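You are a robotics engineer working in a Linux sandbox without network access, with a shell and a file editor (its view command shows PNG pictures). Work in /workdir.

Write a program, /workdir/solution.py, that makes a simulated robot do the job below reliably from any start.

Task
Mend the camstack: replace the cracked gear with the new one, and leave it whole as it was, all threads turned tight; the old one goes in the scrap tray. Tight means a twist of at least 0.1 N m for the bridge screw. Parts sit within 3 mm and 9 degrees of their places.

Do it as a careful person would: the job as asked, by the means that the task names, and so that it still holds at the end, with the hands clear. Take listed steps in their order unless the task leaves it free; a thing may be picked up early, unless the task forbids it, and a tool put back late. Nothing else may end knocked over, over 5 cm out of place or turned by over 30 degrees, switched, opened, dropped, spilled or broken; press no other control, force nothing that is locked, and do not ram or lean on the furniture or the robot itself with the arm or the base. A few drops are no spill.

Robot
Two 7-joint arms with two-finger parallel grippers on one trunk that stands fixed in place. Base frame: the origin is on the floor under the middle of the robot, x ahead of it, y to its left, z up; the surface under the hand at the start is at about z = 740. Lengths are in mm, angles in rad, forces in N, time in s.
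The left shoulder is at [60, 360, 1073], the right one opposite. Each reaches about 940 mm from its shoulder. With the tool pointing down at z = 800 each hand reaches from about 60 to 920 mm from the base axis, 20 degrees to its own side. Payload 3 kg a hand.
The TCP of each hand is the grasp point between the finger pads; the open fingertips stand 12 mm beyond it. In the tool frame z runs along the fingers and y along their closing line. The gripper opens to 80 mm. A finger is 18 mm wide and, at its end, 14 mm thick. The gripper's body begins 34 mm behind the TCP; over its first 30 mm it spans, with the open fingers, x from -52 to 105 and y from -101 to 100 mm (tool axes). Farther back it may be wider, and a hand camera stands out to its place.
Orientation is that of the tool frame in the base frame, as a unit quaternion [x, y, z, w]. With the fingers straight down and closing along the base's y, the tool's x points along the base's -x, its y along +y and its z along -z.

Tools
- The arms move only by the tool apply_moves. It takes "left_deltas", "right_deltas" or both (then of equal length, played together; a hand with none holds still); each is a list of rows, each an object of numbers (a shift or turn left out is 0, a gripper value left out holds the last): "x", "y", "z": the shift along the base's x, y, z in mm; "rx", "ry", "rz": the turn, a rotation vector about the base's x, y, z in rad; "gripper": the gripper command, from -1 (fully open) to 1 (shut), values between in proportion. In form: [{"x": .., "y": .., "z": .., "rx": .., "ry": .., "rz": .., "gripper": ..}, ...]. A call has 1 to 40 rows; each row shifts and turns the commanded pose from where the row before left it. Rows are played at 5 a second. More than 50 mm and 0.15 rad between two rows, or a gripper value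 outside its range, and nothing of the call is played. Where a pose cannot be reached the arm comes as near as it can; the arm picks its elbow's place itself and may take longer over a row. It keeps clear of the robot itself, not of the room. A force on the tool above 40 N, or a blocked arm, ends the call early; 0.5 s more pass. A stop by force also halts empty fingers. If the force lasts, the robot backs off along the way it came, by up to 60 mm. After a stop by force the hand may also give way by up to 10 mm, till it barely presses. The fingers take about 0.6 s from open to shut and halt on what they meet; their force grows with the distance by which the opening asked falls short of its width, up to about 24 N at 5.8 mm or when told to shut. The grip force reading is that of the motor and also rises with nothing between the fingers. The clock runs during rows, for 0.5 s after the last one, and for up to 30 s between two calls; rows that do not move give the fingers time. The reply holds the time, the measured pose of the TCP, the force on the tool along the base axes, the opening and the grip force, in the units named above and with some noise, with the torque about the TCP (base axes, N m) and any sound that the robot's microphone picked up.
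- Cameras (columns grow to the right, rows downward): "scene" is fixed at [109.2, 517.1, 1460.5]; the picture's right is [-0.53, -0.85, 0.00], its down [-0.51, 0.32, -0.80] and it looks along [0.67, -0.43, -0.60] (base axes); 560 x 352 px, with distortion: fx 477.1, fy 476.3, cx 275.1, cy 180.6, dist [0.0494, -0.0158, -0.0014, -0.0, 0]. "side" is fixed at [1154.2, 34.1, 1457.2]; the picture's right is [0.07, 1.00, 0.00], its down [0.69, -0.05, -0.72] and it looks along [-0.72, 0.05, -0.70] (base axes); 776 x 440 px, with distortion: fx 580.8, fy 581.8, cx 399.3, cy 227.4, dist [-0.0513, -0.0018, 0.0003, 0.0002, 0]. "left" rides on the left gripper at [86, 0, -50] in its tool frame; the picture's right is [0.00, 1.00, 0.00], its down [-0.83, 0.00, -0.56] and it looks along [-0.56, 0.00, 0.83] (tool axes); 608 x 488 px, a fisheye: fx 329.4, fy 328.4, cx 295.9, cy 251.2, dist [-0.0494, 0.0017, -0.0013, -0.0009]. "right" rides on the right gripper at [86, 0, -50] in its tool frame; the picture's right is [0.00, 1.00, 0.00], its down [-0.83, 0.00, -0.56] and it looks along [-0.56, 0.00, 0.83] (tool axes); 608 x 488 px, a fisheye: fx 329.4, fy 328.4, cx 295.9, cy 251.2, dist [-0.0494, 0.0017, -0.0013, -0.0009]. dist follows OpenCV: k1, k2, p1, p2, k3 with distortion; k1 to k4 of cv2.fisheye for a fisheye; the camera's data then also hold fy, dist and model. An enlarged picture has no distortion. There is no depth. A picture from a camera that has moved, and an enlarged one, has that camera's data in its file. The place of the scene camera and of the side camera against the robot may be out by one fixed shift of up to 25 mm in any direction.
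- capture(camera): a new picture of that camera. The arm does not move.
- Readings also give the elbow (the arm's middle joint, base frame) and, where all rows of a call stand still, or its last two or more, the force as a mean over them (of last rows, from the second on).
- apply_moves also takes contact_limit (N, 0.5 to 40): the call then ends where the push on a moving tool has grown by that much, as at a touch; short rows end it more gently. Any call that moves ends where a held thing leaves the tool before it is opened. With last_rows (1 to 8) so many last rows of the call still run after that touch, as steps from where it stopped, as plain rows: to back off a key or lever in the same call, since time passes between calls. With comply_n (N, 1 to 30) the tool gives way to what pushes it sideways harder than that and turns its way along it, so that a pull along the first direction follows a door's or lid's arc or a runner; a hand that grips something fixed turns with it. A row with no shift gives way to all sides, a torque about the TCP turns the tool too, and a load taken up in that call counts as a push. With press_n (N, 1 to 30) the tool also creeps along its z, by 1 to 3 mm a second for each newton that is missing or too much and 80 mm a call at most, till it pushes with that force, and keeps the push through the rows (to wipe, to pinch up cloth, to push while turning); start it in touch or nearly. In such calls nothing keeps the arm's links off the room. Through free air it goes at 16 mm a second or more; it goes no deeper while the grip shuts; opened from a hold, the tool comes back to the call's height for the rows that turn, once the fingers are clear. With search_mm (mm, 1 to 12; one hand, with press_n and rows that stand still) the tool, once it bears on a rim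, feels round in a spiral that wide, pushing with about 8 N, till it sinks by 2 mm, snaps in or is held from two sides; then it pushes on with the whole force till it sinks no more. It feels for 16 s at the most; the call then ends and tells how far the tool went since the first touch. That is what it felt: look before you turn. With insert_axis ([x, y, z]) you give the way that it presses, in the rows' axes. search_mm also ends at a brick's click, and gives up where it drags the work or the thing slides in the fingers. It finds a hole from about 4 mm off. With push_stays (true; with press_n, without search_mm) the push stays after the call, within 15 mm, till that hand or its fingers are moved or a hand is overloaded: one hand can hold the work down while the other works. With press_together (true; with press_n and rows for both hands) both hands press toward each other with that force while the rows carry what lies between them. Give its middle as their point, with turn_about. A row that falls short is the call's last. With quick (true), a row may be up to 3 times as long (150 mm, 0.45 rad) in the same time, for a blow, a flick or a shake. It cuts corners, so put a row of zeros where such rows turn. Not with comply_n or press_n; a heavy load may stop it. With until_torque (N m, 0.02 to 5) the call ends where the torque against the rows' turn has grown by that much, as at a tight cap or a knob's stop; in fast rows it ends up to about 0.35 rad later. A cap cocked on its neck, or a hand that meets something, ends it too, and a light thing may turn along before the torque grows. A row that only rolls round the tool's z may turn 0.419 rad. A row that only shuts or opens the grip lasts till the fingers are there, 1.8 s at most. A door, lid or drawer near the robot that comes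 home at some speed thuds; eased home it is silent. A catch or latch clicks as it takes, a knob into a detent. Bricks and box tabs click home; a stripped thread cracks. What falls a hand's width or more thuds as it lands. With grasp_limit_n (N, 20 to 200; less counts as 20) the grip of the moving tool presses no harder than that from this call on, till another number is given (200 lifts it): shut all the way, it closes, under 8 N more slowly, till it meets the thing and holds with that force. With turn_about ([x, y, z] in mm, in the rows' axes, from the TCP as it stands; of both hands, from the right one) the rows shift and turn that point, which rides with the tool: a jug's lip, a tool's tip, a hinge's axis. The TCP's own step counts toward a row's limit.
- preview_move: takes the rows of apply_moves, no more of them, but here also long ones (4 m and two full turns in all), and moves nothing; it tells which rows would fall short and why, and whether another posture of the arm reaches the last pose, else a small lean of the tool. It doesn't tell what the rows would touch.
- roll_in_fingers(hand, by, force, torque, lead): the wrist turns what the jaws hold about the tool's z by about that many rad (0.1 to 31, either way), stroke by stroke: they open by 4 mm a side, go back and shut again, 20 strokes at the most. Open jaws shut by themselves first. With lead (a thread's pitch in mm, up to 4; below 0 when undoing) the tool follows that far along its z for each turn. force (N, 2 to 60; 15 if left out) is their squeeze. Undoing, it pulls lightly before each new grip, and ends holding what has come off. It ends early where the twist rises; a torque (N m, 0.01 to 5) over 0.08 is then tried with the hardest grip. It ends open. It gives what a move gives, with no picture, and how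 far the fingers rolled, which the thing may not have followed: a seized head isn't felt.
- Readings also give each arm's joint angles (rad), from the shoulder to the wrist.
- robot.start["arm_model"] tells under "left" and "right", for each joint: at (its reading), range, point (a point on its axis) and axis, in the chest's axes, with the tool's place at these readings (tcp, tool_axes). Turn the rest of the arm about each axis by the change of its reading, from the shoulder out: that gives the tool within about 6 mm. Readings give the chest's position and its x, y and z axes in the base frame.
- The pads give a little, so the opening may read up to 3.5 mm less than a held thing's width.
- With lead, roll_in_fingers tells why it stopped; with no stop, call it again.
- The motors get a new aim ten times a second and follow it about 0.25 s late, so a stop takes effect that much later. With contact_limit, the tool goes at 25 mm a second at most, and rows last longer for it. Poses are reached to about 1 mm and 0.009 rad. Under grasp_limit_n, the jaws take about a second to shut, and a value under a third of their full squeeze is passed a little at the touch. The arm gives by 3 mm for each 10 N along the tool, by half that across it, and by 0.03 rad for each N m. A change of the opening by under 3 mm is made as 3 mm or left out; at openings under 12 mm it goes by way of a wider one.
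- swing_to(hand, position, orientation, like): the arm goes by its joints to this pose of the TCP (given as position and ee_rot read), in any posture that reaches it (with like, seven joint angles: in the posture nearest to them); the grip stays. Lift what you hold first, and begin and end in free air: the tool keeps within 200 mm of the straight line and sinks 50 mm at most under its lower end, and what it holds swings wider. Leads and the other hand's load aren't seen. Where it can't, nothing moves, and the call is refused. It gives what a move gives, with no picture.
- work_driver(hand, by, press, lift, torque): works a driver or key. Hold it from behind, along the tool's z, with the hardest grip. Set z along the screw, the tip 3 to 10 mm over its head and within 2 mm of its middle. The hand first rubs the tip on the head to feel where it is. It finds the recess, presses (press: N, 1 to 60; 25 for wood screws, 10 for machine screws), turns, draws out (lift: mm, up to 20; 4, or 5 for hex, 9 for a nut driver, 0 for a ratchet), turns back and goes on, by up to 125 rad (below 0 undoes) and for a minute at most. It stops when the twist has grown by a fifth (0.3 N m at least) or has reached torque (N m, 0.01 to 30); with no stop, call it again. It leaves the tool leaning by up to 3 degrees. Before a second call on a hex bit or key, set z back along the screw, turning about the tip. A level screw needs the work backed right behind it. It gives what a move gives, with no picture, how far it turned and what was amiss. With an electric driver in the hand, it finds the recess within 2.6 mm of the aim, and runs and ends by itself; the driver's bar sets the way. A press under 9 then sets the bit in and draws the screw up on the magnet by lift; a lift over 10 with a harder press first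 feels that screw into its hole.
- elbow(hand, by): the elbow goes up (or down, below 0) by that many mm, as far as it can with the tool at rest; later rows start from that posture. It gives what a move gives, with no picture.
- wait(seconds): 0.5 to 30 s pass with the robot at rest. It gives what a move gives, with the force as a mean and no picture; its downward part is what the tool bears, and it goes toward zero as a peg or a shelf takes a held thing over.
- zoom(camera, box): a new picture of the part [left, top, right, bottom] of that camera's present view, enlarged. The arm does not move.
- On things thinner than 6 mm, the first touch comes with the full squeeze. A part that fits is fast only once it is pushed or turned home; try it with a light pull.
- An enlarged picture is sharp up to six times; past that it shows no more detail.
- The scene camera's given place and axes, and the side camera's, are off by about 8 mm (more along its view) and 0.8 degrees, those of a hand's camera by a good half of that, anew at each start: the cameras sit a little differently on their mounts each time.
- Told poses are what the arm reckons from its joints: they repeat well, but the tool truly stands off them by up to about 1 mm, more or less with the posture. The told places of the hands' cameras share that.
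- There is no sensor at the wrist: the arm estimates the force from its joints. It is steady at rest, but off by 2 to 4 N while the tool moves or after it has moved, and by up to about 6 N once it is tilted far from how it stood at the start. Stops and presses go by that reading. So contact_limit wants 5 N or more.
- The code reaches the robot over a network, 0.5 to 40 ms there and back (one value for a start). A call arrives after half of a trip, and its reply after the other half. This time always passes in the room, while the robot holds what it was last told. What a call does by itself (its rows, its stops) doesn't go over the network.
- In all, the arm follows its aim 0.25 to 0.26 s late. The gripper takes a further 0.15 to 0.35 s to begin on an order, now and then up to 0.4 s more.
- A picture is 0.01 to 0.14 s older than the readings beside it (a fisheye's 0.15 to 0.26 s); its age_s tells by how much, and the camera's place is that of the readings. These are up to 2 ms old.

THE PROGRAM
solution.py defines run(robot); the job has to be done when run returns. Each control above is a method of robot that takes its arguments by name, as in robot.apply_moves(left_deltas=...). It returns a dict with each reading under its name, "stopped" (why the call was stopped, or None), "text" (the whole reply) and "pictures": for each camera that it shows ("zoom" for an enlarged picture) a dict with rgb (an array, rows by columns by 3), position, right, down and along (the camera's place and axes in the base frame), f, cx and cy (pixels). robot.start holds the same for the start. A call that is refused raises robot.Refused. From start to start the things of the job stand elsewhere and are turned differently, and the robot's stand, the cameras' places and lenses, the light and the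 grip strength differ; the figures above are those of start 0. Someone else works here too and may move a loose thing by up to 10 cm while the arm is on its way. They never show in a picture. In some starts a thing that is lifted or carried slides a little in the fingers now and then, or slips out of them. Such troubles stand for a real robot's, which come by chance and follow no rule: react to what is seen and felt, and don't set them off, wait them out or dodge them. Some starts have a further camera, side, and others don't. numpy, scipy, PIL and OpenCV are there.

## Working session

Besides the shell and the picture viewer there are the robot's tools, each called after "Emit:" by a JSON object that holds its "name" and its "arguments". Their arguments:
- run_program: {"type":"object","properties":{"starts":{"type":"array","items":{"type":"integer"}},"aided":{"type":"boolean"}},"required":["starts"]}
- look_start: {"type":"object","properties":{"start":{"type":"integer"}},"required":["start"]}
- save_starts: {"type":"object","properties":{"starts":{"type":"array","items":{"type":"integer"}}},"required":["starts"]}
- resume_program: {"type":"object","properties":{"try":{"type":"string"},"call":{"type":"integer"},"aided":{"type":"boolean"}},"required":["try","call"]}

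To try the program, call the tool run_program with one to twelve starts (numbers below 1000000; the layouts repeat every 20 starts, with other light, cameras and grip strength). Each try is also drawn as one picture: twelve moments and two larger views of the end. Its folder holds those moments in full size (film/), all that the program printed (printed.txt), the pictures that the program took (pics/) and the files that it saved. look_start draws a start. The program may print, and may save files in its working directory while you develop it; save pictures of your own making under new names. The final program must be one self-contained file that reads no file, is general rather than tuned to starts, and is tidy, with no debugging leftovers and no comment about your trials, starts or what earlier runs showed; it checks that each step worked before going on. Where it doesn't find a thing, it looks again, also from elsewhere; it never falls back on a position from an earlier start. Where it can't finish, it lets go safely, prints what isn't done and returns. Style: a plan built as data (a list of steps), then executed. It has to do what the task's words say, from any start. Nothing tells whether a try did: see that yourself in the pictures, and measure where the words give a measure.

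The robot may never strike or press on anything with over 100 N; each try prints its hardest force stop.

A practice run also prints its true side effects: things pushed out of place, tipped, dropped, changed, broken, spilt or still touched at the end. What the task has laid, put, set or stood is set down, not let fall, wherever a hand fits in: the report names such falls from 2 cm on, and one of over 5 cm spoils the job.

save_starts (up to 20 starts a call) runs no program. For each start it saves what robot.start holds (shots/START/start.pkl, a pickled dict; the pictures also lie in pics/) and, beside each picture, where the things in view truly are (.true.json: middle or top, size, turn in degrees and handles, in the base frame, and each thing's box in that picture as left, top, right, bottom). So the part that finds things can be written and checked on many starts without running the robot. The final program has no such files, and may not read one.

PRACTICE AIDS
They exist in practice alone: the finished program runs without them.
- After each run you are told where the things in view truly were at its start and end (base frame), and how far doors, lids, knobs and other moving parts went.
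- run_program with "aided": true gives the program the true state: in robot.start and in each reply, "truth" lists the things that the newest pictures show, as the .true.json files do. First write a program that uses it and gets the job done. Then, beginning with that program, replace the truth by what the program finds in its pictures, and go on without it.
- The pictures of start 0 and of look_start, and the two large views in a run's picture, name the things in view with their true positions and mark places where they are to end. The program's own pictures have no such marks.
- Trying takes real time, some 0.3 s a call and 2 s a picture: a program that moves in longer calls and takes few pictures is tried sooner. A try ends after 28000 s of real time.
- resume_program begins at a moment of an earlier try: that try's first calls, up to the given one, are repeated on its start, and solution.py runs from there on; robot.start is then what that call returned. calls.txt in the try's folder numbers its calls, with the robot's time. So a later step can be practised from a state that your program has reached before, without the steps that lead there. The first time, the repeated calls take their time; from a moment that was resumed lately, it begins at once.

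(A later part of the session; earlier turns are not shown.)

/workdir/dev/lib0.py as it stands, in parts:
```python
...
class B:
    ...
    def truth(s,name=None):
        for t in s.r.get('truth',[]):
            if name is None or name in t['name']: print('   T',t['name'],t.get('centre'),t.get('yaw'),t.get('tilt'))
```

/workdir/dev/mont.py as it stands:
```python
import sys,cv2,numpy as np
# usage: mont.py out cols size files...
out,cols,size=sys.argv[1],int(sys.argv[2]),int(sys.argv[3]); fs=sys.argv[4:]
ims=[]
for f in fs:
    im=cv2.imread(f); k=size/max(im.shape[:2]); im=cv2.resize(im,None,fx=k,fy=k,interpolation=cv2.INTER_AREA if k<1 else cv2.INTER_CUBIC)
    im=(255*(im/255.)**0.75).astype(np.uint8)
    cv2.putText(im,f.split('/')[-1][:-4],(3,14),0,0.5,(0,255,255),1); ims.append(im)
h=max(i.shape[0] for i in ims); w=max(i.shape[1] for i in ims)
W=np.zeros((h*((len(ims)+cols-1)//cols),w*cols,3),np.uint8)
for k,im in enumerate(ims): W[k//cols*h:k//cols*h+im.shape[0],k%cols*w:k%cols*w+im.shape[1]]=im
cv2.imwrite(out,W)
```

View /workdir/v/a.png

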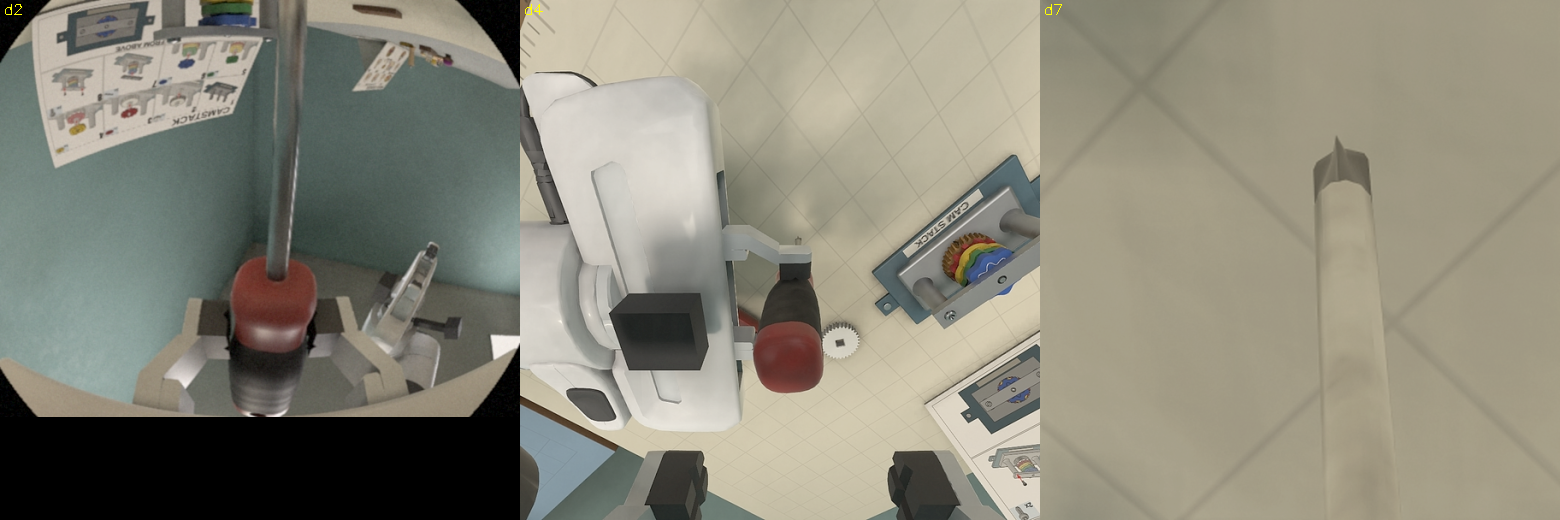

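```bash
mkdir -p /workdir/src; cd /workdir/src; cat > a_head.py <<'E'
"""Mend the camstack: swap its cracked gear for the new one and screw it together again.

The left hand does the assembly and turns the screws. The right hand fetches the
screwdriver and moves whatever lies beyond the left hand's reach. Things are found by
matching their edges in the pictures of the hand cameras, which are first calibrated on the
camstack itself. Lengths are in mm, angles in rad, and a pose is a 4 x 4 matrix.
"""
from dataclasses import dataclass, field
from math import atan2, ceil, cos, hypot, pi, radians, sin

import cv2
import numpy as np
from scipy.optimize import least_squares
from scipy.spatial.transform import Rotation


class Failed(Exception):
    """A step could not be done."""


# ---------------------------------------------------------------- geometry

UP = np.array([0.0, 0.0, 1.0])
FINGERS_DOWN = np.diag([-1.0, 1.0, -1.0, 1.0])


def pose(position=(0, 0, 0), turn=(0, 0, 0)):
    """The pose with this position and rotation vector."""
    result = np.eye(4)
    result[:3, :3] = Rotation.from_rotvec(turn).as_matrix()
    result[:3, 3] = position
    return result


def flat_pose(position, yaw=0.0):
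    return pose(position, (0, 0, yaw))


def tool_pose(position, yaw, lean=(0, 0)):
    """Fingers down, turned by yaw, then leaning along the level vector lean by its length."""
    return pose(position, (lean[1], -lean[0], 0)) @ flat_pose((0, 0, 0), yaw) @ FINGERS_DOWN


def yaw_and_lean(tool):
    """The inverse of tool_pose."""
    along = tool[:3, 2]
    level = hypot(along[0], along[1])
    lean = along[:2] * atan2(level, -along[2]) / max(level, 1e-9)
    return yaw_of(pose(turn=(-lean[1], lean[0], 0)) @ tool @ FINGERS_DOWN), lean


def yaw_of(frame):
    return atan2(frame[1, 0], frame[0, 0])


def inverse(frame):
    return np.linalg.inv(frame)


def carry(frame, points):
    """Points given in a frame, in the axes that the frame is given in."""
    return np.asarray(points, float) @ frame[:3, :3].T + frame[:3, 3]


def shifted(frame, by):
    return pose(by) @ frame


def at_height(frame, z):
    return shifted(frame, UP * (z - frame[2, 3]))


def turn_between(first, second):
    return Rotation.from_matrix(second[:3, :3] @ first[:3, :3].T).as_rotvec()


def heading(angle):
    return np.array([cos(angle), sin(angle)])


def wrap(angle, period=2 * pi):
    return (angle + period / 2) % period - period / 2


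def norm(vectors):
    return np.linalg.norm(vectors, axis=-1)


def unit(vectors):
    return vectors / np.maximum(norm(vectors), 1e-9)[..., None]


E
cat > b_view.py <<'E'
# ---------------------------------------------------------------- pictures

class View:
    """A hand camera's picture. error is the camera's true pose in its told frame."""

    def __init__(self, picture, error=np.eye(4)):
        self.picture = picture
        self.rgb = picture.get("rgb")
        self.told = np.eye(4)
        axes = np.column_stack([picture[name] for name in ("right", "down", "along")])
        self.told[:3, :3] = Rotation.from_matrix(axes).as_matrix()
        self.told[:3, 3] = picture["position"]
        self.camera = self.told @ error

    @property
    def eye(self):
        return self.camera[:3, 3]

    def project(self, points):
        """The pixels (column, row) of points in the base frame."""
        local = (np.asarray(points, float) - self.eye) @ self.camera[:3, :3]
        lens = self.picture
        if lens.get("model") == "fisheye":
            radius = np.maximum(norm(local[..., :2]), 1e-9)
            angle = np.minimum(np.arctan2(radius, local[..., 2]), 1.4)
            scale = angle * np.polyval([*lens["dist"][::-1], 1], angle ** 2) / radius
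        else:
            scale = 1 / np.maximum(local[..., 2], 1e-3)
        focal = np.array([lens["f"], lens.get("fy", lens["f"])])
        return local[..., :2] * scale[..., None] * focal + [lens["cx"], lens["cy"]]


E
cat > d_hand.py <<'E'
# ---------------------------------------------------------------- the hands

FINGERTIP = 12.3     # beyond the TCP
PALM = 34.0          # behind the TCP
WRIST_BACK = 207.0   # the wrist's centre lies this far behind the TCP ...
WRIST_SIDE = 88.0    # ... and this far beside the tool's axis
ARM_LENGTH = 719.0   # from the shoulder to the wrist's centre
YAW_RANGE = radians(160)


class Hand:
    """One arm with its gripper and camera."""

    def __init__(self, robot, name, readings):
        self.robot, self.name, self.readings = robot, name, readings
        self.side = 1 if name == "left" else -1
        self.shoulder = np.add(readings["chest position"], (60, 360 * self.side, 0))
        self.aim = self.measured
        self.lens = robot.start["pictures"][name]
        self.mount = inverse(self.aim) @ View(self.lens).told
        self.camera_error = np.eye(4)

    @property
    def measured(self):
        turn = Rotation.from_quat(self.readings[self.name + "_ee_rot"]).as_rotvec()
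        return pose(self.readings[self.name + "_position"], turn)

    @property
    def width(self):
        return self.readings[self.name + "_grip_width"]

    def bearing(self, position):
        """The direction from the shoulder to a place."""
        return atan2(position[1] - self.shoulder[1], position[0] - self.shoulder[0])

    def easy_yaw(self, position):
        """The yaw at which the wrist is in the middle of its range."""
        return self.bearing(position) - self.side * pi / 4

    def wrist_angle(self, tool):
        return wrap(yaw_and_lean(tool)[0] - self.easy_yaw(tool[:3, 3]))

    def spare_reach(self, tool):
        wrist = carry(inverse(tool), self.shoulder) + UP * WRIST_BACK
        return ARM_LENGTH - hypot(norm(wrist[:2]) - WRIST_SIDE, wrist[2])

    def call(self, control, **arguments):
        reply = getattr(self.robot, control)(**arguments)
        self.readings.update(reply)
        return reply

    def rows_to(self, goal, step):
        """Rows along the straight line to goal; the wrist turns the way that stays in its range."""
        ends = [np.r_[tool[:3, 3], self.easy_yaw(tool[:3, 3]) + self.wrist_angle(tool), yaw_and_lean(tool)[1]]
                for tool in (self.aim, goal)]
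        change = ends[1] - ends[0]
        count = max(1, ceil(norm(change[:3]) / step), ceil((abs(change[3]) + norm(change[4:])) / 0.14))
        path = [tool_pose(p[:3], p[3], p[4:]) for p in np.linspace(*ends, count + 1)]
        return [dict(zip(("x", "y", "z", "rx", "ry", "rz"), map(float, (*(b - a)[:3, 3], *turn_between(a, b)))))
                for a, b in zip(path, path[1:])]

    def move(self, goal, step=45.0, opening=None, touch=None, rest=0):
        """Go to goal. With touch (N), stop at a contact. Tells whether the way was free."""
        rows = self.rows_to(goal, step) + [{} for _ in range(rest)]
        if opening is not None:
            rows[0]["gripper"] = 1 - opening / 40
        limit = {"contact_limit": touch} if touch else {}
        for first in range(0, len(rows), 40):
            reply = self.call("apply_moves", **{self.name + "_deltas": rows[first:first + 40]}, **limit)
            if reply["stopped"]:
                self.aim = self.measured
                return False
        self.aim = goal
        if norm((self.measured - goal)[:3, 3]) > 2.5 or norm(turn_between(goal, self.measured)) > 0.03:
            self.aim = self.measured
            return False
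        return True

    def grip(self, opening):
        self.call("apply_moves", **{self.name + "_deltas": [{"gripper": 1 - opening / 40}, {}]})

    def capture(self):
        return View(self.call("capture", camera=self.name)["pictures"][self.name], self.camera_error)

    def zoom(self, points, margin=8.0):
        """An enlarged picture of the points and of margin (mm) around them."""
        camera = self.measured @ self.mount
        axes = dict(zip(("right", "down", "along", "position"), camera[:3].T))
        whole = View({**self.lens, **axes}, self.camera_error)
        pixels = whole.project(points)
        low, high = pixels.min(axis=0), pixels.max(axis=0)
        half = (high - low).max() / 2 + margin * self.lens["f"] / norm(points - whole.eye).min()
        size = np.array(self.lens["rgb"].shape[1::-1])
        half = np.clip(half, 30, 200)
        centre = np.clip((low + high) / 2, half, size - half)
        box = [int(v) for v in (*(centre - half), *(centre + half))]
        return View(self.call("zoom", camera=self.name, box=box)["pictures"]["zoom"], self.camera_error)


E
cat > ../dev/collect.py <<'E'
import pickle
def run(robot):
    rd=dict(robot.start); L=Hand(robot,'left',rd); Rr=Hand(robot,'right',rd); T={}
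    def save(v,name):
        for t in rd.get('truth',[]): T.setdefault(t['name'],t)
        pickle.dump((v.picture,{k:x for k,x in rd.items() if k not in('pictures','arm_model')}),open(name+'.pkl','wb'))
    L.move(tool_pose((590,230,1090),0)); Rr.move(tool_pose((620,-230,1090),0),rest=2)
    save(L.capture(),'sl'); save(Rr.capture(),'sr')
    C=np.array(T['bearing bridge']['centre'],float); C[2]=740
    box=C+np.array([[x,y,z] for x in(-50,50) for y in(-80,80) for z in (0,)]+[[x,y,91] for x in(-11,11) for y in(-64,64)])
    Rr.move(tool_pose((480,-400,1050),0))
    for i,y in enumerate((50,-40,-130)):
        L.move(tool_pose(C+[0,0,190],radians(y)),rest=2); save(L.zoom(box,15),'cl%d'%i)
    def hover(H,name,tag,yaw,h,rad):
        if name not in T: return
        p=np.array(T[name]['centre'],float)
        for a in range(0,40,3):
            ln=radians(a)*heading(H.bearing(p)); g=tool_pose(p+[0,0,10],yaw,ln)
            if H.spare_reach(g)>5: break
        g=g@pose((0,0,-h)); H.move(at_height(H.aim,960)); H.move(at_height(g,max(960,g[2,3]))); H.move(g,rest=2)
        save(H.zoom(p+np.array([[x,y,0] for x in(-rad,rad) for y in(-rad,rad)]),10),tag); H.move(at_height(H.aim,960))
    g=np.array(T['new gear']['centre'])
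    if g[1]>-60 : hover(L,'new gear','gear',radians(-40),110,30)
    L.move(tool_pose((480,400,1050),0))
    for i,y in enumerate((10,100)):
        p=C+[0,0,230]; p[:2]-=heading(Rr.bearing(C))*max(0,norm(C[:2]-Rr.shoulder[:2])-760)
        Rr.move(tool_pose(p,radians(y),0.15*heading(Rr.bearing(C))),rest=2); save(Rr.zoom(box,15),'cr%d'%i)
    if g[1]<=-60 : hover(Rr,'new gear','gear',radians(40),110,30)
    hover(Rr,'scrap tray','tray',radians(20),160,60)
    if 'cross screwdriver' in T: hover(Rr,'cross screwdriver','driver',radians(T['cross screwdriver']['yaw']-90),170,85)
    pickle.dump(T,open('truth.pkl','wb'))
E
cd /workdir; cat src/a_head.py src/b_view.py src/d_hand.py dev/collect.py > solution.py; python -c "import solution"
```

```text
(no output)
```

Emit:
{"name": "run_program", "arguments": {"starts": [8,10,13,15,16,11,21,23,26,34,37,39], "aided": true}}

```text
start 8: the program ran to its end; ended at 38 s after 31 calls; force stops 0; side effects: none; picture: runs/021_start8/film.png
truly, at the start (base frame, mm): new gear middle [614.0, 110.0, 747.0], turned -73.0 degrees; red zigzag cam middle [780.0, 100.0, 783.0], turned -90.0 degrees; yellow scallop cam middle [780.0, 100.0, 794.0], turned -90.0 degrees; green blind hem cam middle [780.0, 100.0, 805.0], turned -90.0 degrees; blue wave cam middle [780.0, 100.0, 816.0], turned -90.0 degrees; bearing bridge middle [780.0, 100.0, 827.0], turned -90.0 degrees; bridge screw middle [780.0, 152.0, 826.0], turned -90.0 degrees; bridge screw middle [780.0, 48.0, 826.0], turned -90.0 degrees; cracked gear middle [780.0, 100.0, 771.0], turned -90.0 degrees; scrap top [794.0, -102.0, 744.0], turned -111.0 degrees; scrap tray middle [794.0, -102.0, 754.0], turned -111.0 degrees; cross screwdriver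 middle [902.0, -134.0, 755.0], turned 95.0 degrees
truly, at the end (base frame, mm): new gear middle [614.0, 110.0, 747.0], turned -73.0 degrees; red zigzag cam middle [780.0, 100.0, 783.0], turned -90.0 degrees; yellow scallop cam middle [780.0, 100.0, 794.0], turned -90.0 degrees; green blind hem cam middle [780.0, 100.0, 805.0], turned -90.0 degrees; blue wave cam middle [780.0, 100.0, 816.0], turned -90.0 degrees; bearing bridge middle [780.0, 100.0, 827.0], turned -90.0 degrees; bridge screw middle [780.0, 152.0, 826.0], turned -90.0 degrees; bridge screw middle [780.0, 48.0, 826.0], turned -90.0 degrees; cracked gear middle [780.0, 100.0, 771.0], turned -90.0 degrees; scrap top [794.0, -102.0, 744.0], turned -111.0 degrees; scrap tray middle [794.0, -102.0, 754.0], turned -111.0 degrees; cross screwdriver middle [902.0, -134.0, 755.0], turned 95.0 degrees; leaflet middle [1063.0, 93.0, 873.0], turned -96.0 degrees; screw block middle [770.0, 420.0, 745.0], turned 0.0 degrees

start 10: the program ran to its end; ended at 38 s after 31 calls; force stops 0; side effects: none; picture: runs/021_start10/film.png
truly, at the start (base frame, mm): new gear middle [816.0, -107.0, 747.0], turned 168.0 degrees; red zigzag cam middle [780.0, 50.0, 783.0], turned -90.0 degrees; yellow scallop cam middle [780.0, 50.0, 794.0], turned -90.0 degrees; green blind hem cam middle [780.0, 50.0, 805.0], turned -90.0 degrees; blue wave cam middle [780.0, 50.0, 816.0], turned -90.0 degrees; bearing bridge middle [780.0, 50.0, 827.0], turned -90.0 degrees; bridge screw middle [780.0, 102.0, 826.0], turned -90.0 degrees; bridge screw middle [780.0, -2.0, 826.0], turned -90.0 degrees; cracked gear middle [780.0, 50.0, 771.0], turned -90.0 degrees; scrap top [701.0, -169.0, 744.0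], turned -80.0 degrees; scrap tray middle [701.0, -169.0, 754.0], turned -80.0 degrees
truly, at the end (base frame, mm): new gear middle [816.0, -107.0, 747.0], turned 168.0 degrees; red zigzag cam middle [780.0, 50.0, 783.0], turned -90.0 degrees; yellow scallop cam middle [780.0, 50.0, 794.0], turned -90.0 degrees; green blind hem cam middle [780.0, 50.0, 805.0], turned -90.0 degrees; blue wave cam middle [780.0, 50.0, 816.0], turned -90.0 degrees; bearing bridge middle [780.0, 50.0, 827.0], turned -90.0 degrees; bridge screw middle [780.0, 102.0, 826.0], turned -90.0 degrees; bridge screw middle [780.0, -2.0, 826.0], turned -90.0 degrees; cracked gear middle [780.0, 50.0, 771.0], turned -90.0 degrees; scrap top [701.0, -169.0, 744.0], turned -80.0 degrees; cross screwdriver middle [898.0, -238.0, 755.0], turned 85.0 degrees; scrap tray middle [701.0, -169.0, 754.0], turned -80.0 degrees; screw block middle [770.0, 370.0, 745.0], turned 0.0 degrees

start 13: the program ran to its end; ended at 41 s after 31 calls; force stops 0; side effects: none; picture: runs/021_start13/film.png
truly, at the start (base frame, mm): new gear middle [835.0, 86.0, 747.0], turned -17.0 degrees; red zigzag cam middle [730.0, 50.0, 783.0], turned -90.0 degrees; yellow scallop cam middle [730.0, 50.0, 794.0], turned -90.0 degrees; green blind hem cam middle [730.0, 50.0, 805.0], turned -90.0 degrees; blue wave cam middle [730.0, 50.0, 816.0], turned -90.0 degrees; bearing bridge middle [730.0, 50.0, 827.0], turned -90.0 degrees; bridge screw middle [730.0, 102.0, 826.0], turned -90.0 degrees; bridge screw middle [730.0, -2.0, 826.0], turned -90.0 degrees; cracked gear middle [730.0, 50.0, 771.0], turned -90.0 degrees; scrap top [646.0, -129.0, 744.0], turned 148.0 degrees; screw block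 middle [720.0, 370.0, 745.0], turned 0.0 degrees; scrap tray middle [646.0, -129.0, 754.0], turned 148.0 degrees
truly, at the end (base frame, mm): new gear middle [835.0, 86.0, 747.0], turned -17.0 degrees; red zigzag cam middle [730.0, 50.0, 783.0], turned -90.0 degrees; yellow scallop cam middle [730.0, 50.0, 794.0], turned -90.0 degrees; green blind hem cam middle [730.0, 50.0, 805.0], turned -90.0 degrees; blue wave cam middle [730.0, 50.0, 816.0], turned -90.0 degrees; bearing bridge middle [730.0, 50.0, 827.0], turned -90.0 degrees; bridge screw middle [730.0, 102.0, 826.0], turned -90.0 degrees; bridge screw middle [730.0, -2.0, 826.0], turned -90.0 degrees; cracked gear middle [730.0, 50.0, 771.0], turned -90.0 degrees; scrap top [646.0, -129.0, 744.0], turned 148.0 degrees; cross screwdriver middle [791.0, -164.0, 755.0], turned 81.0 degrees; scrap tray middle [646.0, -129.0, 754.0], turned 148.0 degrees; leaflet middle [999.0, 89.0, 873.0], turned -86.0 degrees; screw block middle [720.0, 370.0, 745.0], turned 0.0 degrees

start 15: the program ran to its end; ended at 40 s after 31 calls; force stops 0; side effects: none; picture: runs/021_start15/film.png
truly, at the start (base frame, mm): new gear middle [843.0, 67.0, 747.0], turned -180.0 degrees; red zigzag cam middle [730.0, 100.0, 783.0], turned -90.0 degrees; yellow scallop cam middle [730.0, 100.0, 794.0], turned -90.0 degrees; green blind hem cam middle [730.0, 100.0, 805.0], turned -90.0 degrees; blue wave cam middle [730.0, 100.0, 816.0], turned -90.0 degrees; bearing bridge middle [730.0, 100.0, 827.0], turned -90.0 degrees; bridge screw middle [730.0, 152.0, 826.0], turned -90.0 degrees; bridge screw middle [730.0, 48.0, 826.0], turned -90.0 degrees; cracked gear middle [730.0, 100.0, 771.0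], turned -90.0 degrees; scrap top [598.0, 2.0, 744.0], turned 130.0 degrees; cross screwdriver middle [760.0, -105.0, 755.0], turned 90.0 degrees; scrap tray middle [598.0, 2.0, 754.0], turned 130.0 degrees; screw block middle [720.0, 420.0, 745.0], turned 0.0 degrees
truly, at the end (base frame, mm): new gear middle [843.0, 67.0, 747.0], turned -180.0 degrees; red zigzag cam middle [730.0, 100.0, 783.0], turned -90.0 degrees; yellow scallop cam middle [730.0, 100.0, 794.0], turned -90.0 degrees; green blind hem cam middle [730.0, 100.0, 805.0], turned -90.0 degrees; blue wave cam middle [730.0, 100.0, 816.0], turned -90.0 degrees; bearing bridge middle [730.0, 100.0, 827.0], turned -90.0 degrees; bridge screw middle [730.0, 152.0, 826.0], turned -90.0 degrees; bridge screw middle [730.0, 48.0, 826.0], turned -90.0 degrees; cracked gear middle [730.0, 100.0, 771.0], turned -90.0 degrees; scrap top [598.0, 2.0, 744.0], turned 130.0 degrees; cross screwdriver middle [760.0, -105.0, 755.0], turned 90.0 degrees; scrap tray middle [598.0, 2.0, 754.0], turned 130.0 degrees; leaflet middle [992.0, 17.0, 873.0], turned -91.0 degrees; screw block middle [720.0, 420.0, 745.0], turned 0.0 degrees

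start 16: the program ran to its end; ended at 40 s after 31 calls; force stops 0; side effects: none; picture: runs/021_start16/film.png
truly, at the start (base frame, mm): new gear middle [799.0, 10.0, 747.0], turned 137.0 degrees; red zigzag cam middle [680.0, 100.0, 783.0], turned -90.0 degrees; yellow scallop cam middle [680.0, 100.0, 794.0], turned -90.0 degrees; green blind hem cam middle [680.0, 100.0, 805.0], turned -90.0 degrees; blue wave cam middle [680.0, 100.0, 816.0], turned -90.0 degrees; bearing bridge middle [680.0, 100.0, 827.0], turned -90.0 degrees; bridge screw middle [680.0, 152.0, 826.0], turned -90.0 degrees; bridge screw middle [680.0, 48.0, 826.0], turned -90.0 degrees; cracked gear middle [680.0, 100.0, 771.0], turned -90.0 degrees; scrap top [686.0, -144.0, 744.0], turned -109.0 degrees; scrap tray middle [686.0, -144.0, 754.0], turned -109.0 degrees; screw block middle [670.0, 420.0, 745.0], turned 0.0 degrees
truly, at the end (base frame, mm): new gear middle [799.0, 10.0, 747.0], turned 137.0 degrees; red zigzag cam middle [680.0, 100.0, 783.0], turned -90.0 degrees; yellow scallop cam middle [680.0, 100.0, 794.0], turned -90.0 degrees; green blind hem cam middle [680.0, 100.0, 805.0], turned -90.0 degrees; blue wave cam middle [680.0, 100.0, 816.0], turned -90.0 degrees; bearing bridge middle [680.0, 100.0, 827.0], turned -90.0 degrees; bridge screw middle [680.0, 152.0, 826.0], turned -90.0 degrees; bridge screw middle [680.0, 48.0, 826.0], turned -90.0 degrees; cracked gear middle [680.0, 100.0, 771.0], turned -90.0 degrees; scrap top [686.0, -144.0, 744.0], turned -109.0 degrees; cross screwdriver middle [849.0, -156.0, 755.0], turned 77.0 degrees; scrap tray middle [686.0, -144.0, 754.0], turned -109.0 degrees; screw block middle [670.0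, 420.0, 745.0], turned 0.0 degrees; leaflet middle [959.0, 198.0, 873.0], turned -91.0 degrees

start 11: the program ran to its end; ended at 40 s after 31 calls; force stops 0; side effects: none; picture: runs/021_start11/film.png
truly, at the start (base frame, mm): new gear middle [822.0, 5.0, 747.0], turned -57.0 degrees; red zigzag cam middle [680.0, 100.0, 783.0], turned -90.0 degrees; yellow scallop cam middle [680.0, 100.0, 794.0], turned -90.0 degrees; green blind hem cam middle [680.0, 100.0, 805.0], turned -90.0 degrees; blue wave cam middle [680.0, 100.0, 816.0], turned -90.0 degrees; bearing bridge middle [680.0, 100.0, 827.0], turned -90.0 degrees; bridge screw middle [680.0, 152.0, 826.0], turned -90.0 degrees; bridge screw middle [680.0, 48.0, 826.0], turned -90.0 degrees; cracked gear middle [680.0, 100.0, 771.0], turned -90.0 degrees; scrap top [577.0, -69.0, 744.0], turned 30.0 degrees; scrap tray middle [577.0, -69.0, 754.0], turned 30.0 degrees; cross screwdriver middle [758.0, -147.0, 755.0], turned 53.0 degrees; screw block middle [670.0, 420.0, 745.0], turned 0.0 degrees
truly, at the end (base frame, mm): new gear middle [822.0, 5.0, 747.0], turned -57.0 degrees; red zigzag cam middle [680.0, 100.0, 783.0], turned -90.0 degrees; yellow scallop cam middle [680.0, 100.0, 794.0], turned -90.0 degrees; green blind hem cam middle [680.0, 100.0, 805.0], turned -90.0 degrees; blue wave cam middle [680.0, 100.0, 816.0], turned -90.0 degrees; bearing bridge middle [680.0, 100.0, 827.0], turned -90.0 degrees; bridge screw middle [680.0, 152.0, 826.0], turned -90.0 degrees; bridge screw middle [680.0, 48.0, 826.0], turned -90.0 degrees; cracked gear middle [680.0, 100.0, 771.0], turned -90.0 degrees; scrap top [577.0, -69.0, 744.0], turned 30.0 degrees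; cross screwdriver middle [758.0, -147.0, 755.0], turned 53.0 degrees; scrap tray middle [577.0, -69.0, 754.0], turned 30.0 degrees; leaflet middle [980.0, 104.0, 873.0], turned -90.0 degrees; screw block middle [670.0, 420.0, 745.0], turned 0.0 degrees

start 21: the program ran to its end; ended at 37 s after 31 calls; force stops 0; side effects: none; picture: runs/021_start21/film.png
truly, at the start (base frame, mm): new gear middle [620.0, -98.0, 747.0], turned -171.0 degrees; red zigzag cam middle [730.0, 0.0, 783.0], turned -90.0 degrees; yellow scallop cam middle [730.0, 0.0, 794.0], turned -90.0 degrees; green blind hem cam middle [730.0, 0.0, 805.0], turned -90.0 degrees; blue wave cam middle [730.0, 0.0, 816.0], turned -90.0 degrees; bearing bridge middle [730.0, 0.0, 827.0], turned -90.0 degrees; bridge screw middle [730.0, 52.0, 826.0], turned -90.0 degrees; bridge screw middle [730.0, -52.0, 826.0], turned -90.0 degrees; cracked gear middle [730.0, 0.0, 771.0], turned -90.0 degrees; scrap top [681.0, -322.0, 744.0], turned -163.0 degrees; scrap tray middle [681.0, -322.0, 754.0], turned -163.0 degrees; screw block middle [720.0, 320.0, 745.0], turned 0.0 degrees; cross screwdriver middle [822.0, -177.0, 755.0], turned 83.0 degrees
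truly, at the end (base frame, mm): new gear middle [620.0, -98.0, 747.0], turned -171.0 degrees; red zigzag cam middle [730.0, 0.0, 783.0], turned -90.0 degrees; yellow scallop cam middle [730.0, 0.0, 794.0], turned -90.0 degrees; green blind hem cam middle [730.0, 0.0, 805.0], turned -90.0 degrees; blue wave cam middle [730.0, 0.0, 816.0], turned -90.0 degrees; bearing bridge middle [730.0, 0.0, 827.0], turned -90.0 degrees; bridge screw middle [730.0, 52.0, 826.0], turned -90.0 degrees; bridge screw middle [730.0, -52.0, 826.0], turned -90.0 degrees; cracked gear middle [730.0, 0.0, 771.0], turned -90.0 degrees; scrap top [681.0, -322.0, 744.0], turned -163.0 degrees; cross screwdriver middle [822.0, -177.0, 755.0], turned 83.0 degrees; leaflet middle [990.0, 22.0, 873.0], turned -94.0 degrees; scrap tray middle [681.0, -322.0, 754.0], turned -163.0 degrees; screw block middle [720.0, 320.0, 745.0], turned 0.0 degrees

start 23: the program ran to its end; ended at 42 s after 31 calls; force stops 0; side effects: none; picture: runs/021_start23/film.png
truly, at the start (base frame, mm): new gear middle [747.0, -124.0, 747.0], turned 112.0 degrees; red zigzag cam middle [680.0, 50.0, 783.0], turned -90.0 degrees; yellow scallop cam middle [680.0, 50.0, 794.0], turned -90.0 degrees; green blind hem cam middle [680.0, 50.0, 805.0], turned -90.0 degrees; blue wave cam middle [680.0, 50.0, 816.0], turned -90.0 degrees; bearing bridge middle [680.0, 50.0, 827.0], turned -90.0 degrees; bridge screw middle [680.0, 102.0, 826.0], turned -90.0 degrees; bridge screw middle [680.0, -2.0, 826.0], turned -90.0 degrees; cracked gear middle [680.0, 50.0, 771.0], turned -90.0 degrees; scrap top [554.0, -123.0, 744.0], turned 49.0 degrees; cross screwdriver middle [718.0, -297.0,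 755.0], turned 65.0 degrees; screw block middle [670.0, 370.0, 745.0], turned 0.0 degrees; scrap tray middle [554.0, -123.0, 754.0], turned 49.0 degrees
truly, at the end (base frame, mm): new gear middle [747.0, -124.0, 747.0], turned 112.0 degrees; red zigzag cam middle [680.0, 50.0, 783.0], turned -90.0 degrees; yellow scallop cam middle [680.0, 50.0, 794.0], turned -90.0 degrees; green blind hem cam middle [680.0, 50.0, 805.0], turned -90.0 degrees; blue wave cam middle [680.0, 50.0, 816.0], turned -90.0 degrees; bearing bridge middle [680.0, 50.0, 827.0], turned -90.0 degrees; bridge screw middle [680.0, 102.0, 826.0], turned -90.0 degrees; bridge screw middle [680.0, -2.0, 826.0], turned -90.0 degrees; cracked gear middle [680.0, 50.0, 771.0], turned -90.0 degrees; scrap top [554.0, -123.0, 744.0], turned 49.0 degrees; cross screwdriver middle [718.0, -297.0, 755.0], turned 65.0 degrees; scrap tray middle [554.0, -123.0, 754.0], turned 49.0 degrees; screw block middle [670.0, 370.0, 745.0], turned 0.0 degrees

start 26: the program ran to its end; ended at 40 s after 31 calls; force stops 0; side effects: none; picture: runs/021_start26/film.png
truly, at the start (base frame, mm): new gear middle [758.0, -129.0, 747.0], turned -17.0 degrees; red zigzag cam middle [680.0, 0.0, 783.0], turned -90.0 degrees; yellow scallop cam middle [680.0, 0.0, 794.0], turned -90.0 degrees; green blind hem cam middle [680.0, 0.0, 805.0], turned -90.0 degrees; blue wave cam middle [680.0, 0.0, 816.0], turned -90.0 degrees; bearing bridge middle [680.0, 0.0, 827.0], turned -90.0 degrees; bridge screw middle [680.0, 52.0, 826.0], turned -90.0 degrees; bridge screw middle [680.0, -52.0, 826.0], turned -90.0 degrees; cracked gear middle [680.0, 0.0, 771.0], turned -90.0 degrees; scrap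 top [616.0, -214.0, 744.0], turned 103.0 degrees; screw block middle [670.0, 320.0, 745.0], turned 0.0 degrees; scrap tray middle [616.0, -214.0, 754.0], turned 103.0 degrees; cross screwdriver middle [774.0, -297.0, 755.0], turned 90.0 degrees
truly, at the end (base frame, mm): new gear middle [758.0, -129.0, 747.0], turned -17.0 degrees; red zigzag cam middle [680.0, 0.0, 783.0], turned -90.0 degrees; yellow scallop cam middle [680.0, 0.0, 794.0], turned -90.0 degrees; green blind hem cam middle [680.0, 0.0, 805.0], turned -90.0 degrees; blue wave cam middle [680.0, 0.0, 816.0], turned -90.0 degrees; bearing bridge middle [680.0, 0.0, 827.0], turned -90.0 degrees; bridge screw middle [680.0, 52.0, 826.0], turned -90.0 degrees; bridge screw middle [680.0, -52.0, 826.0], turned -90.0 degrees; cracked gear middle [680.0, 0.0, 771.0], turned -90.0 degrees; scrap top [616.0, -214.0, 744.0], turned 103.0 degrees; cross screwdriver middle [774.0, -297.0, 755.0], turned 90.0 degrees; scrap tray middle [616.0, -214.0, 754.0], turned 103.0 degrees; screw block middle [670.0, 320.0, 745.0], turned 0.0 degrees; leaflet middle [930.0, 95.0, 873.0], turned -84.0 degrees

start 34: the program ran to its end; ended at 43 s after 31 calls; force stops 0; side effects: none; picture: runs/021_start34/film.png
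truly, at the start (base frame, mm): new gear middle [785.0, 225.0, 747.0], turned 36.0 degrees; red zigzag cam middle [730.0, 100.0, 783.0], turned -90.0 degrees; yellow scallop cam middle [730.0, 100.0, 794.0], turned -90.0 degrees; green blind hem cam middle [730.0, 100.0, 805.0], turned -90.0 degrees; blue wave cam middle [730.0, 100.0, 816.0], turned -90.0 degrees; bearing bridge middle [730.0, 100.0, 827.0], turned -90.0 degrees; bridge screw middle [730.0, 152.0, 826.0], turned -90.0 degrees; bridge screw middle [730.0, 48.0, 826.0], turned -90.0 degrees; cracked gear middle [730.0, 100.0, 771.0], turned -90.0 degrees; scrap top [593.0, -115.0, 744.0], turned -96.0 degrees; scrap tray middle [593.0, -115.0, 754.0], turned -96.0 degrees; cross screwdriver middle [748.0, -217.0, 755.0], turned 87.0 degrees; screw block middle [720.0, 420.0, 745.0], turned 0.0 degrees
truly, at the end (base frame, mm): new gear middle [785.0, 225.0, 747.0], turned 36.0 degrees; red zigzag cam middle [730.0, 100.0, 783.0], turned -90.0 degrees; yellow scallop cam middle [730.0, 100.0, 794.0], turned -90.0 degrees; green blind hem cam middle [730.0, 100.0, 805.0], turned -90.0 degrees; blue wave cam middle [730.0, 100.0, 816.0], turned -90.0 degrees; bearing bridge middle [730.0, 100.0, 827.0], turned -90.0 degrees; bridge screw middle [730.0, 152.0, 826.0], turned -90.0 degrees; bridge screw middle [730.0, 48.0, 826.0], turned -90.0 degrees; cracked gear middle [730.0, 100.0, 771.0], turned -90.0 degrees; scrap top [593.0, -115.0, 744.0], turned -96.0 degrees; cross screwdriver middle [748.0, -217.0, 755.0], turned 87.0 degrees; scrap tray middle [593.0, -115.0, 754.0], turned -96.0 degrees; screw block middle [720.0, 420.0, 745.0], turned 0.0 degrees

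start 37: the program ran to its end; ended at 40 s after 31 calls; force stops 0; side effects: none; picture: runs/021_start37/film.png
truly, at the start (base frame, mm): new gear middle [596.0, 0.0, 747.0], turned 115.0 degrees; red zigzag cam middle [680.0, 100.0, 783.0], turned -90.0 degrees; yellow scallop cam middle [680.0, 100.0, 794.0], turned -90.0 degrees; green blind hem cam middle [680.0, 100.0, 805.0], turned -90.0 degrees; blue wave cam middle [680.0, 100.0, 816.0], turned -90.0 degrees; bearing bridge middle [680.0, 100.0, 827.0], turned -90.0 degrees; bridge screw middle [680.0, 152.0, 826.0], turned -90.0 degrees; bridge screw middle [680.0, 48.0, 826.0], turned -90.0 degrees; cracked gear middle [680.0, 100.0, 771.0], turned -90.0 degrees; scrap top [621.0, -144.0, 744.0], turned 165.0 degrees; scrap tray middle [621.0, -144.0, 754.0], turned 165.0 degrees; screw block middle [670.0, 420.0, 745.0], turned 0.0 degrees
truly, at the end (base frame, mm): new gear middle [596.0, 0.0, 747.0], turned 115.0 degrees; red zigzag cam middle [680.0, 100.0, 783.0], turned -90.0 degrees; yellow scallop cam middle [680.0, 100.0, 794.0], turned -90.0 degrees; green blind hem cam middle [680.0, 100.0, 805.0], turned -90.0 degrees; blue wave cam middle [680.0, 100.0, 816.0], turned -90.0 degrees; bearing bridge middle [680.0, 100.0, 827.0], turned -90.0 degrees; bridge screw middle [680.0, 152.0, 826.0], turned -90.0 degrees; bridge screw middle [680.0, 48.0, 826.0], turned -90.0 degrees; cracked gear middle [680.0, 100.0, 771.0], turned -90.0 degrees; scrap top [621.0, -144.0, 744.0], turned 165.0 degrees; cross screwdriver middle [813.0, -183.0, 755.0], turned 64.0 degrees; scrap tray middle [621.0, -144.0, 754.0], turned 165.0 degrees; screw block middle [670.0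, 420.0, 745.0], turned 0.0 degrees; leaflet middle [947.0, 204.0, 873.0], turned -81.0 degrees

start 39: the program ran to its end; ended at 39 s after 31 calls; force stops 0; side effects: none; picture: runs/021_start39/film.png
truly, at the start (base frame, mm): new gear middle [741.0, -92.0, 747.0], turned 180.0 degrees; red zigzag cam middle [680.0, 100.0, 783.0], turned -90.0 degrees; yellow scallop cam middle [680.0, 100.0, 794.0], turned -90.0 degrees; green blind hem cam middle [680.0, 100.0, 805.0], turned -90.0 degrees; blue wave cam middle [680.0, 100.0, 816.0], turned -90.0 degrees; bearing bridge middle [680.0, 100.0, 827.0], turned -90.0 degrees; bridge screw middle [680.0, 152.0, 826.0], turned -90.0 degrees; bridge screw middle [680.0, 48.0, 826.0], turned -90.0 degrees; cracked gear middle [680.0, 100.0, 771.0], turned -90.0 degrees; scrap top [528.0, 13.0, 744.0], turned -128.0 degrees; scrap tray middle [528.0, 13.0, 754.0], turned -128.0 degrees; cross screwdriver middle [710.0, -243.0, 755.0], turned 76.0 degrees
truly, at the end (base frame, mm): new gear middle [741.0, -92.0, 747.0], turned 180.0 degrees; red zigzag cam middle [680.0, 100.0, 783.0], turned -90.0 degrees; yellow scallop cam middle [680.0, 100.0, 794.0], turned -90.0 degrees; green blind hem cam middle [680.0, 100.0, 805.0], turned -90.0 degrees; blue wave cam middle [680.0, 100.0, 816.0], turned -90.0 degrees; bearing bridge middle [680.0, 100.0, 827.0], turned -90.0 degrees; bridge screw middle [680.0, 152.0, 826.0], turned -90.0 degrees; bridge screw middle [680.0, 48.0, 826.0], turned -90.0 degrees; cracked gear middle [680.0, 100.0, 771.0], turned -90.0 degrees; scrap top [528.0, 13.0, 744.0], turned -128.0 degrees; cross screwdriver middle [710.0, -243.0, 755.0], turned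 76.0 degrees; screw block middle [670.0, 420.0, 745.0], turned 0.0 degrees; scrap tray middle [528.0, 13.0, 754.0], turned -128.0 degrees
```

```bash
cd /workdir; ls -d runs/02[1-9]*
python - <<'E'
import glob,pickle,cv2
fs=[]
for d in sorted(glob.glob('runs/021_*')):
    for f in glob.glob(d+'/*.pkl'):
        if 'truth' in f: continue
        p,_=pickle.load(open(f,'rb')); cv2.imwrite(f[:-4]+d.split('start')[1]+'.png',p['rgb'][:,:,::-1])
E
python dev/mont.py v/a.png 4 450 runs/021_*/sr[0-9]*.png
```

```text
runs/021_start10
runs/021_start11
runs/021_start13
runs/021_start15
runs/021_start16
runs/021_start21
runs/021_start23
runs/021_start26
runs/021_start34
runs/021_start37
runs/021_start39
runs/021_start8
```

View /workdir/v/a.png

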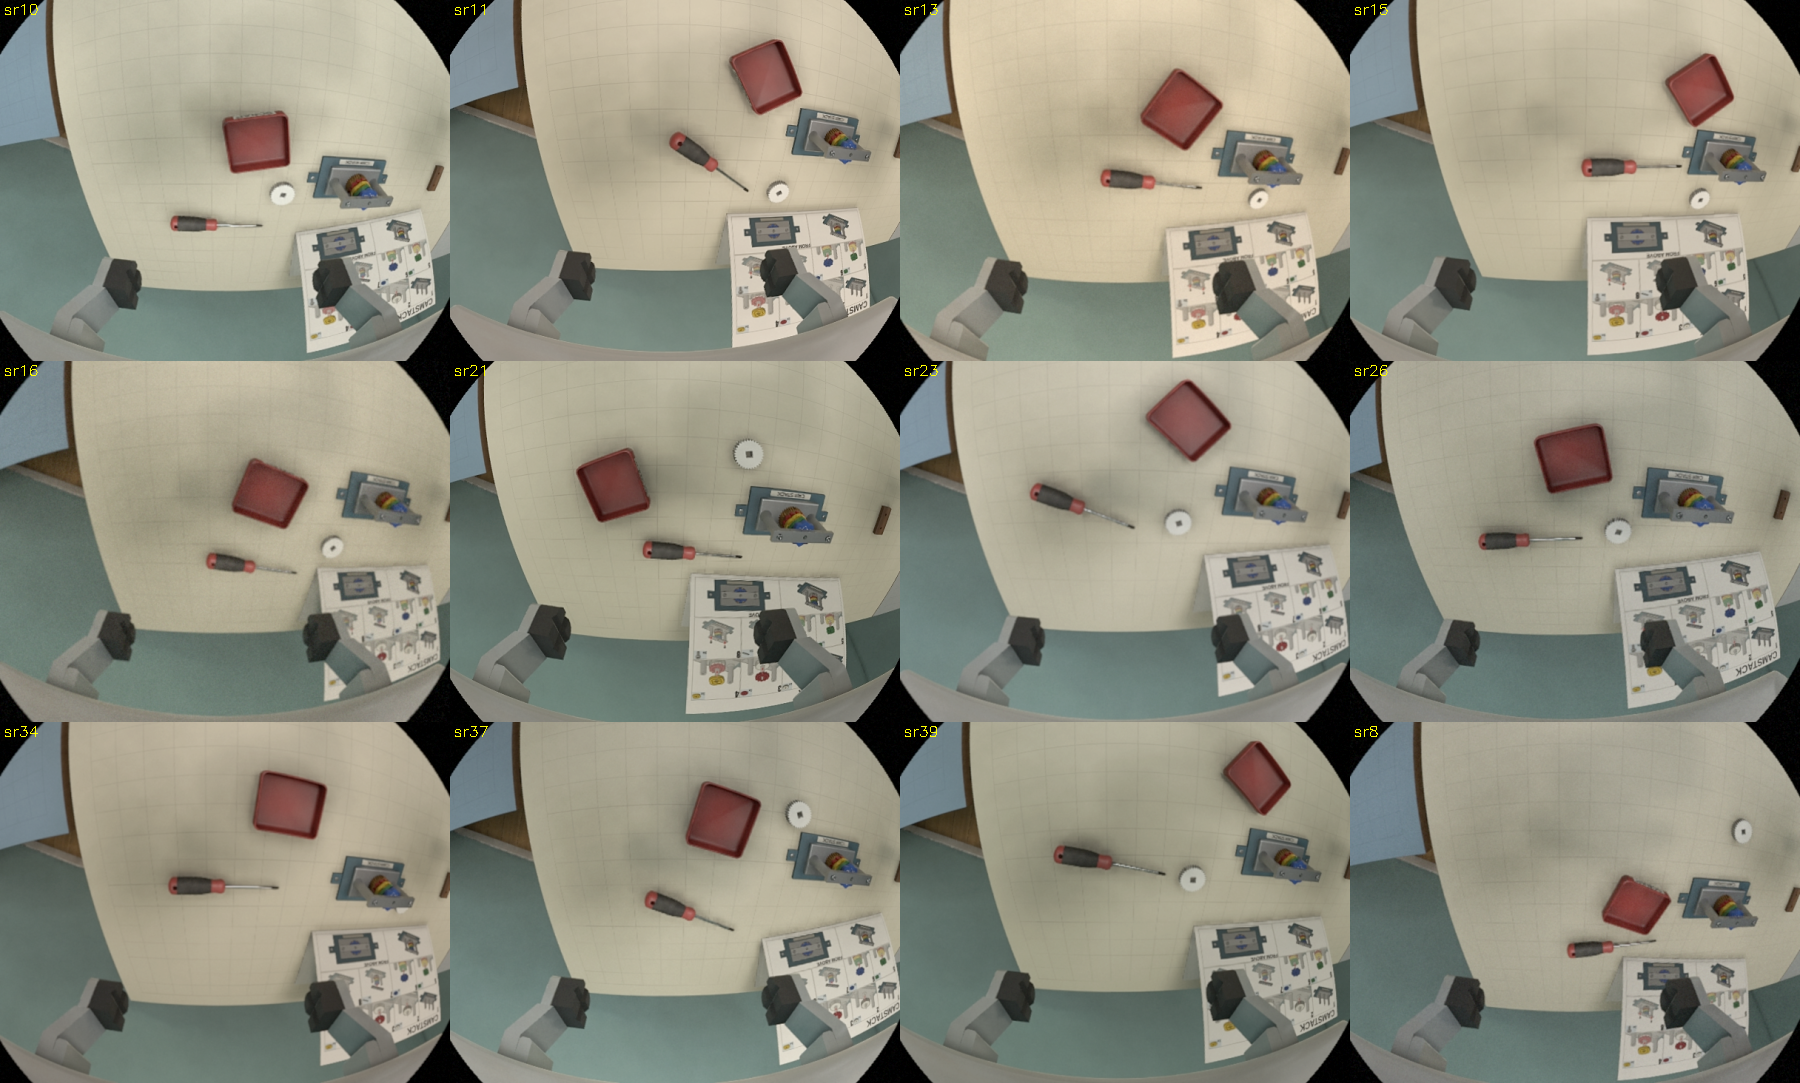

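```bash
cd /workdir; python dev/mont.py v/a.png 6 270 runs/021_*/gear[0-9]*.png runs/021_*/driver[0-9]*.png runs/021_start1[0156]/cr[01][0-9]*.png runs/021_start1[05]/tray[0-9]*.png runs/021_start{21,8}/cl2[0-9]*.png
```

```text
(no output)
```

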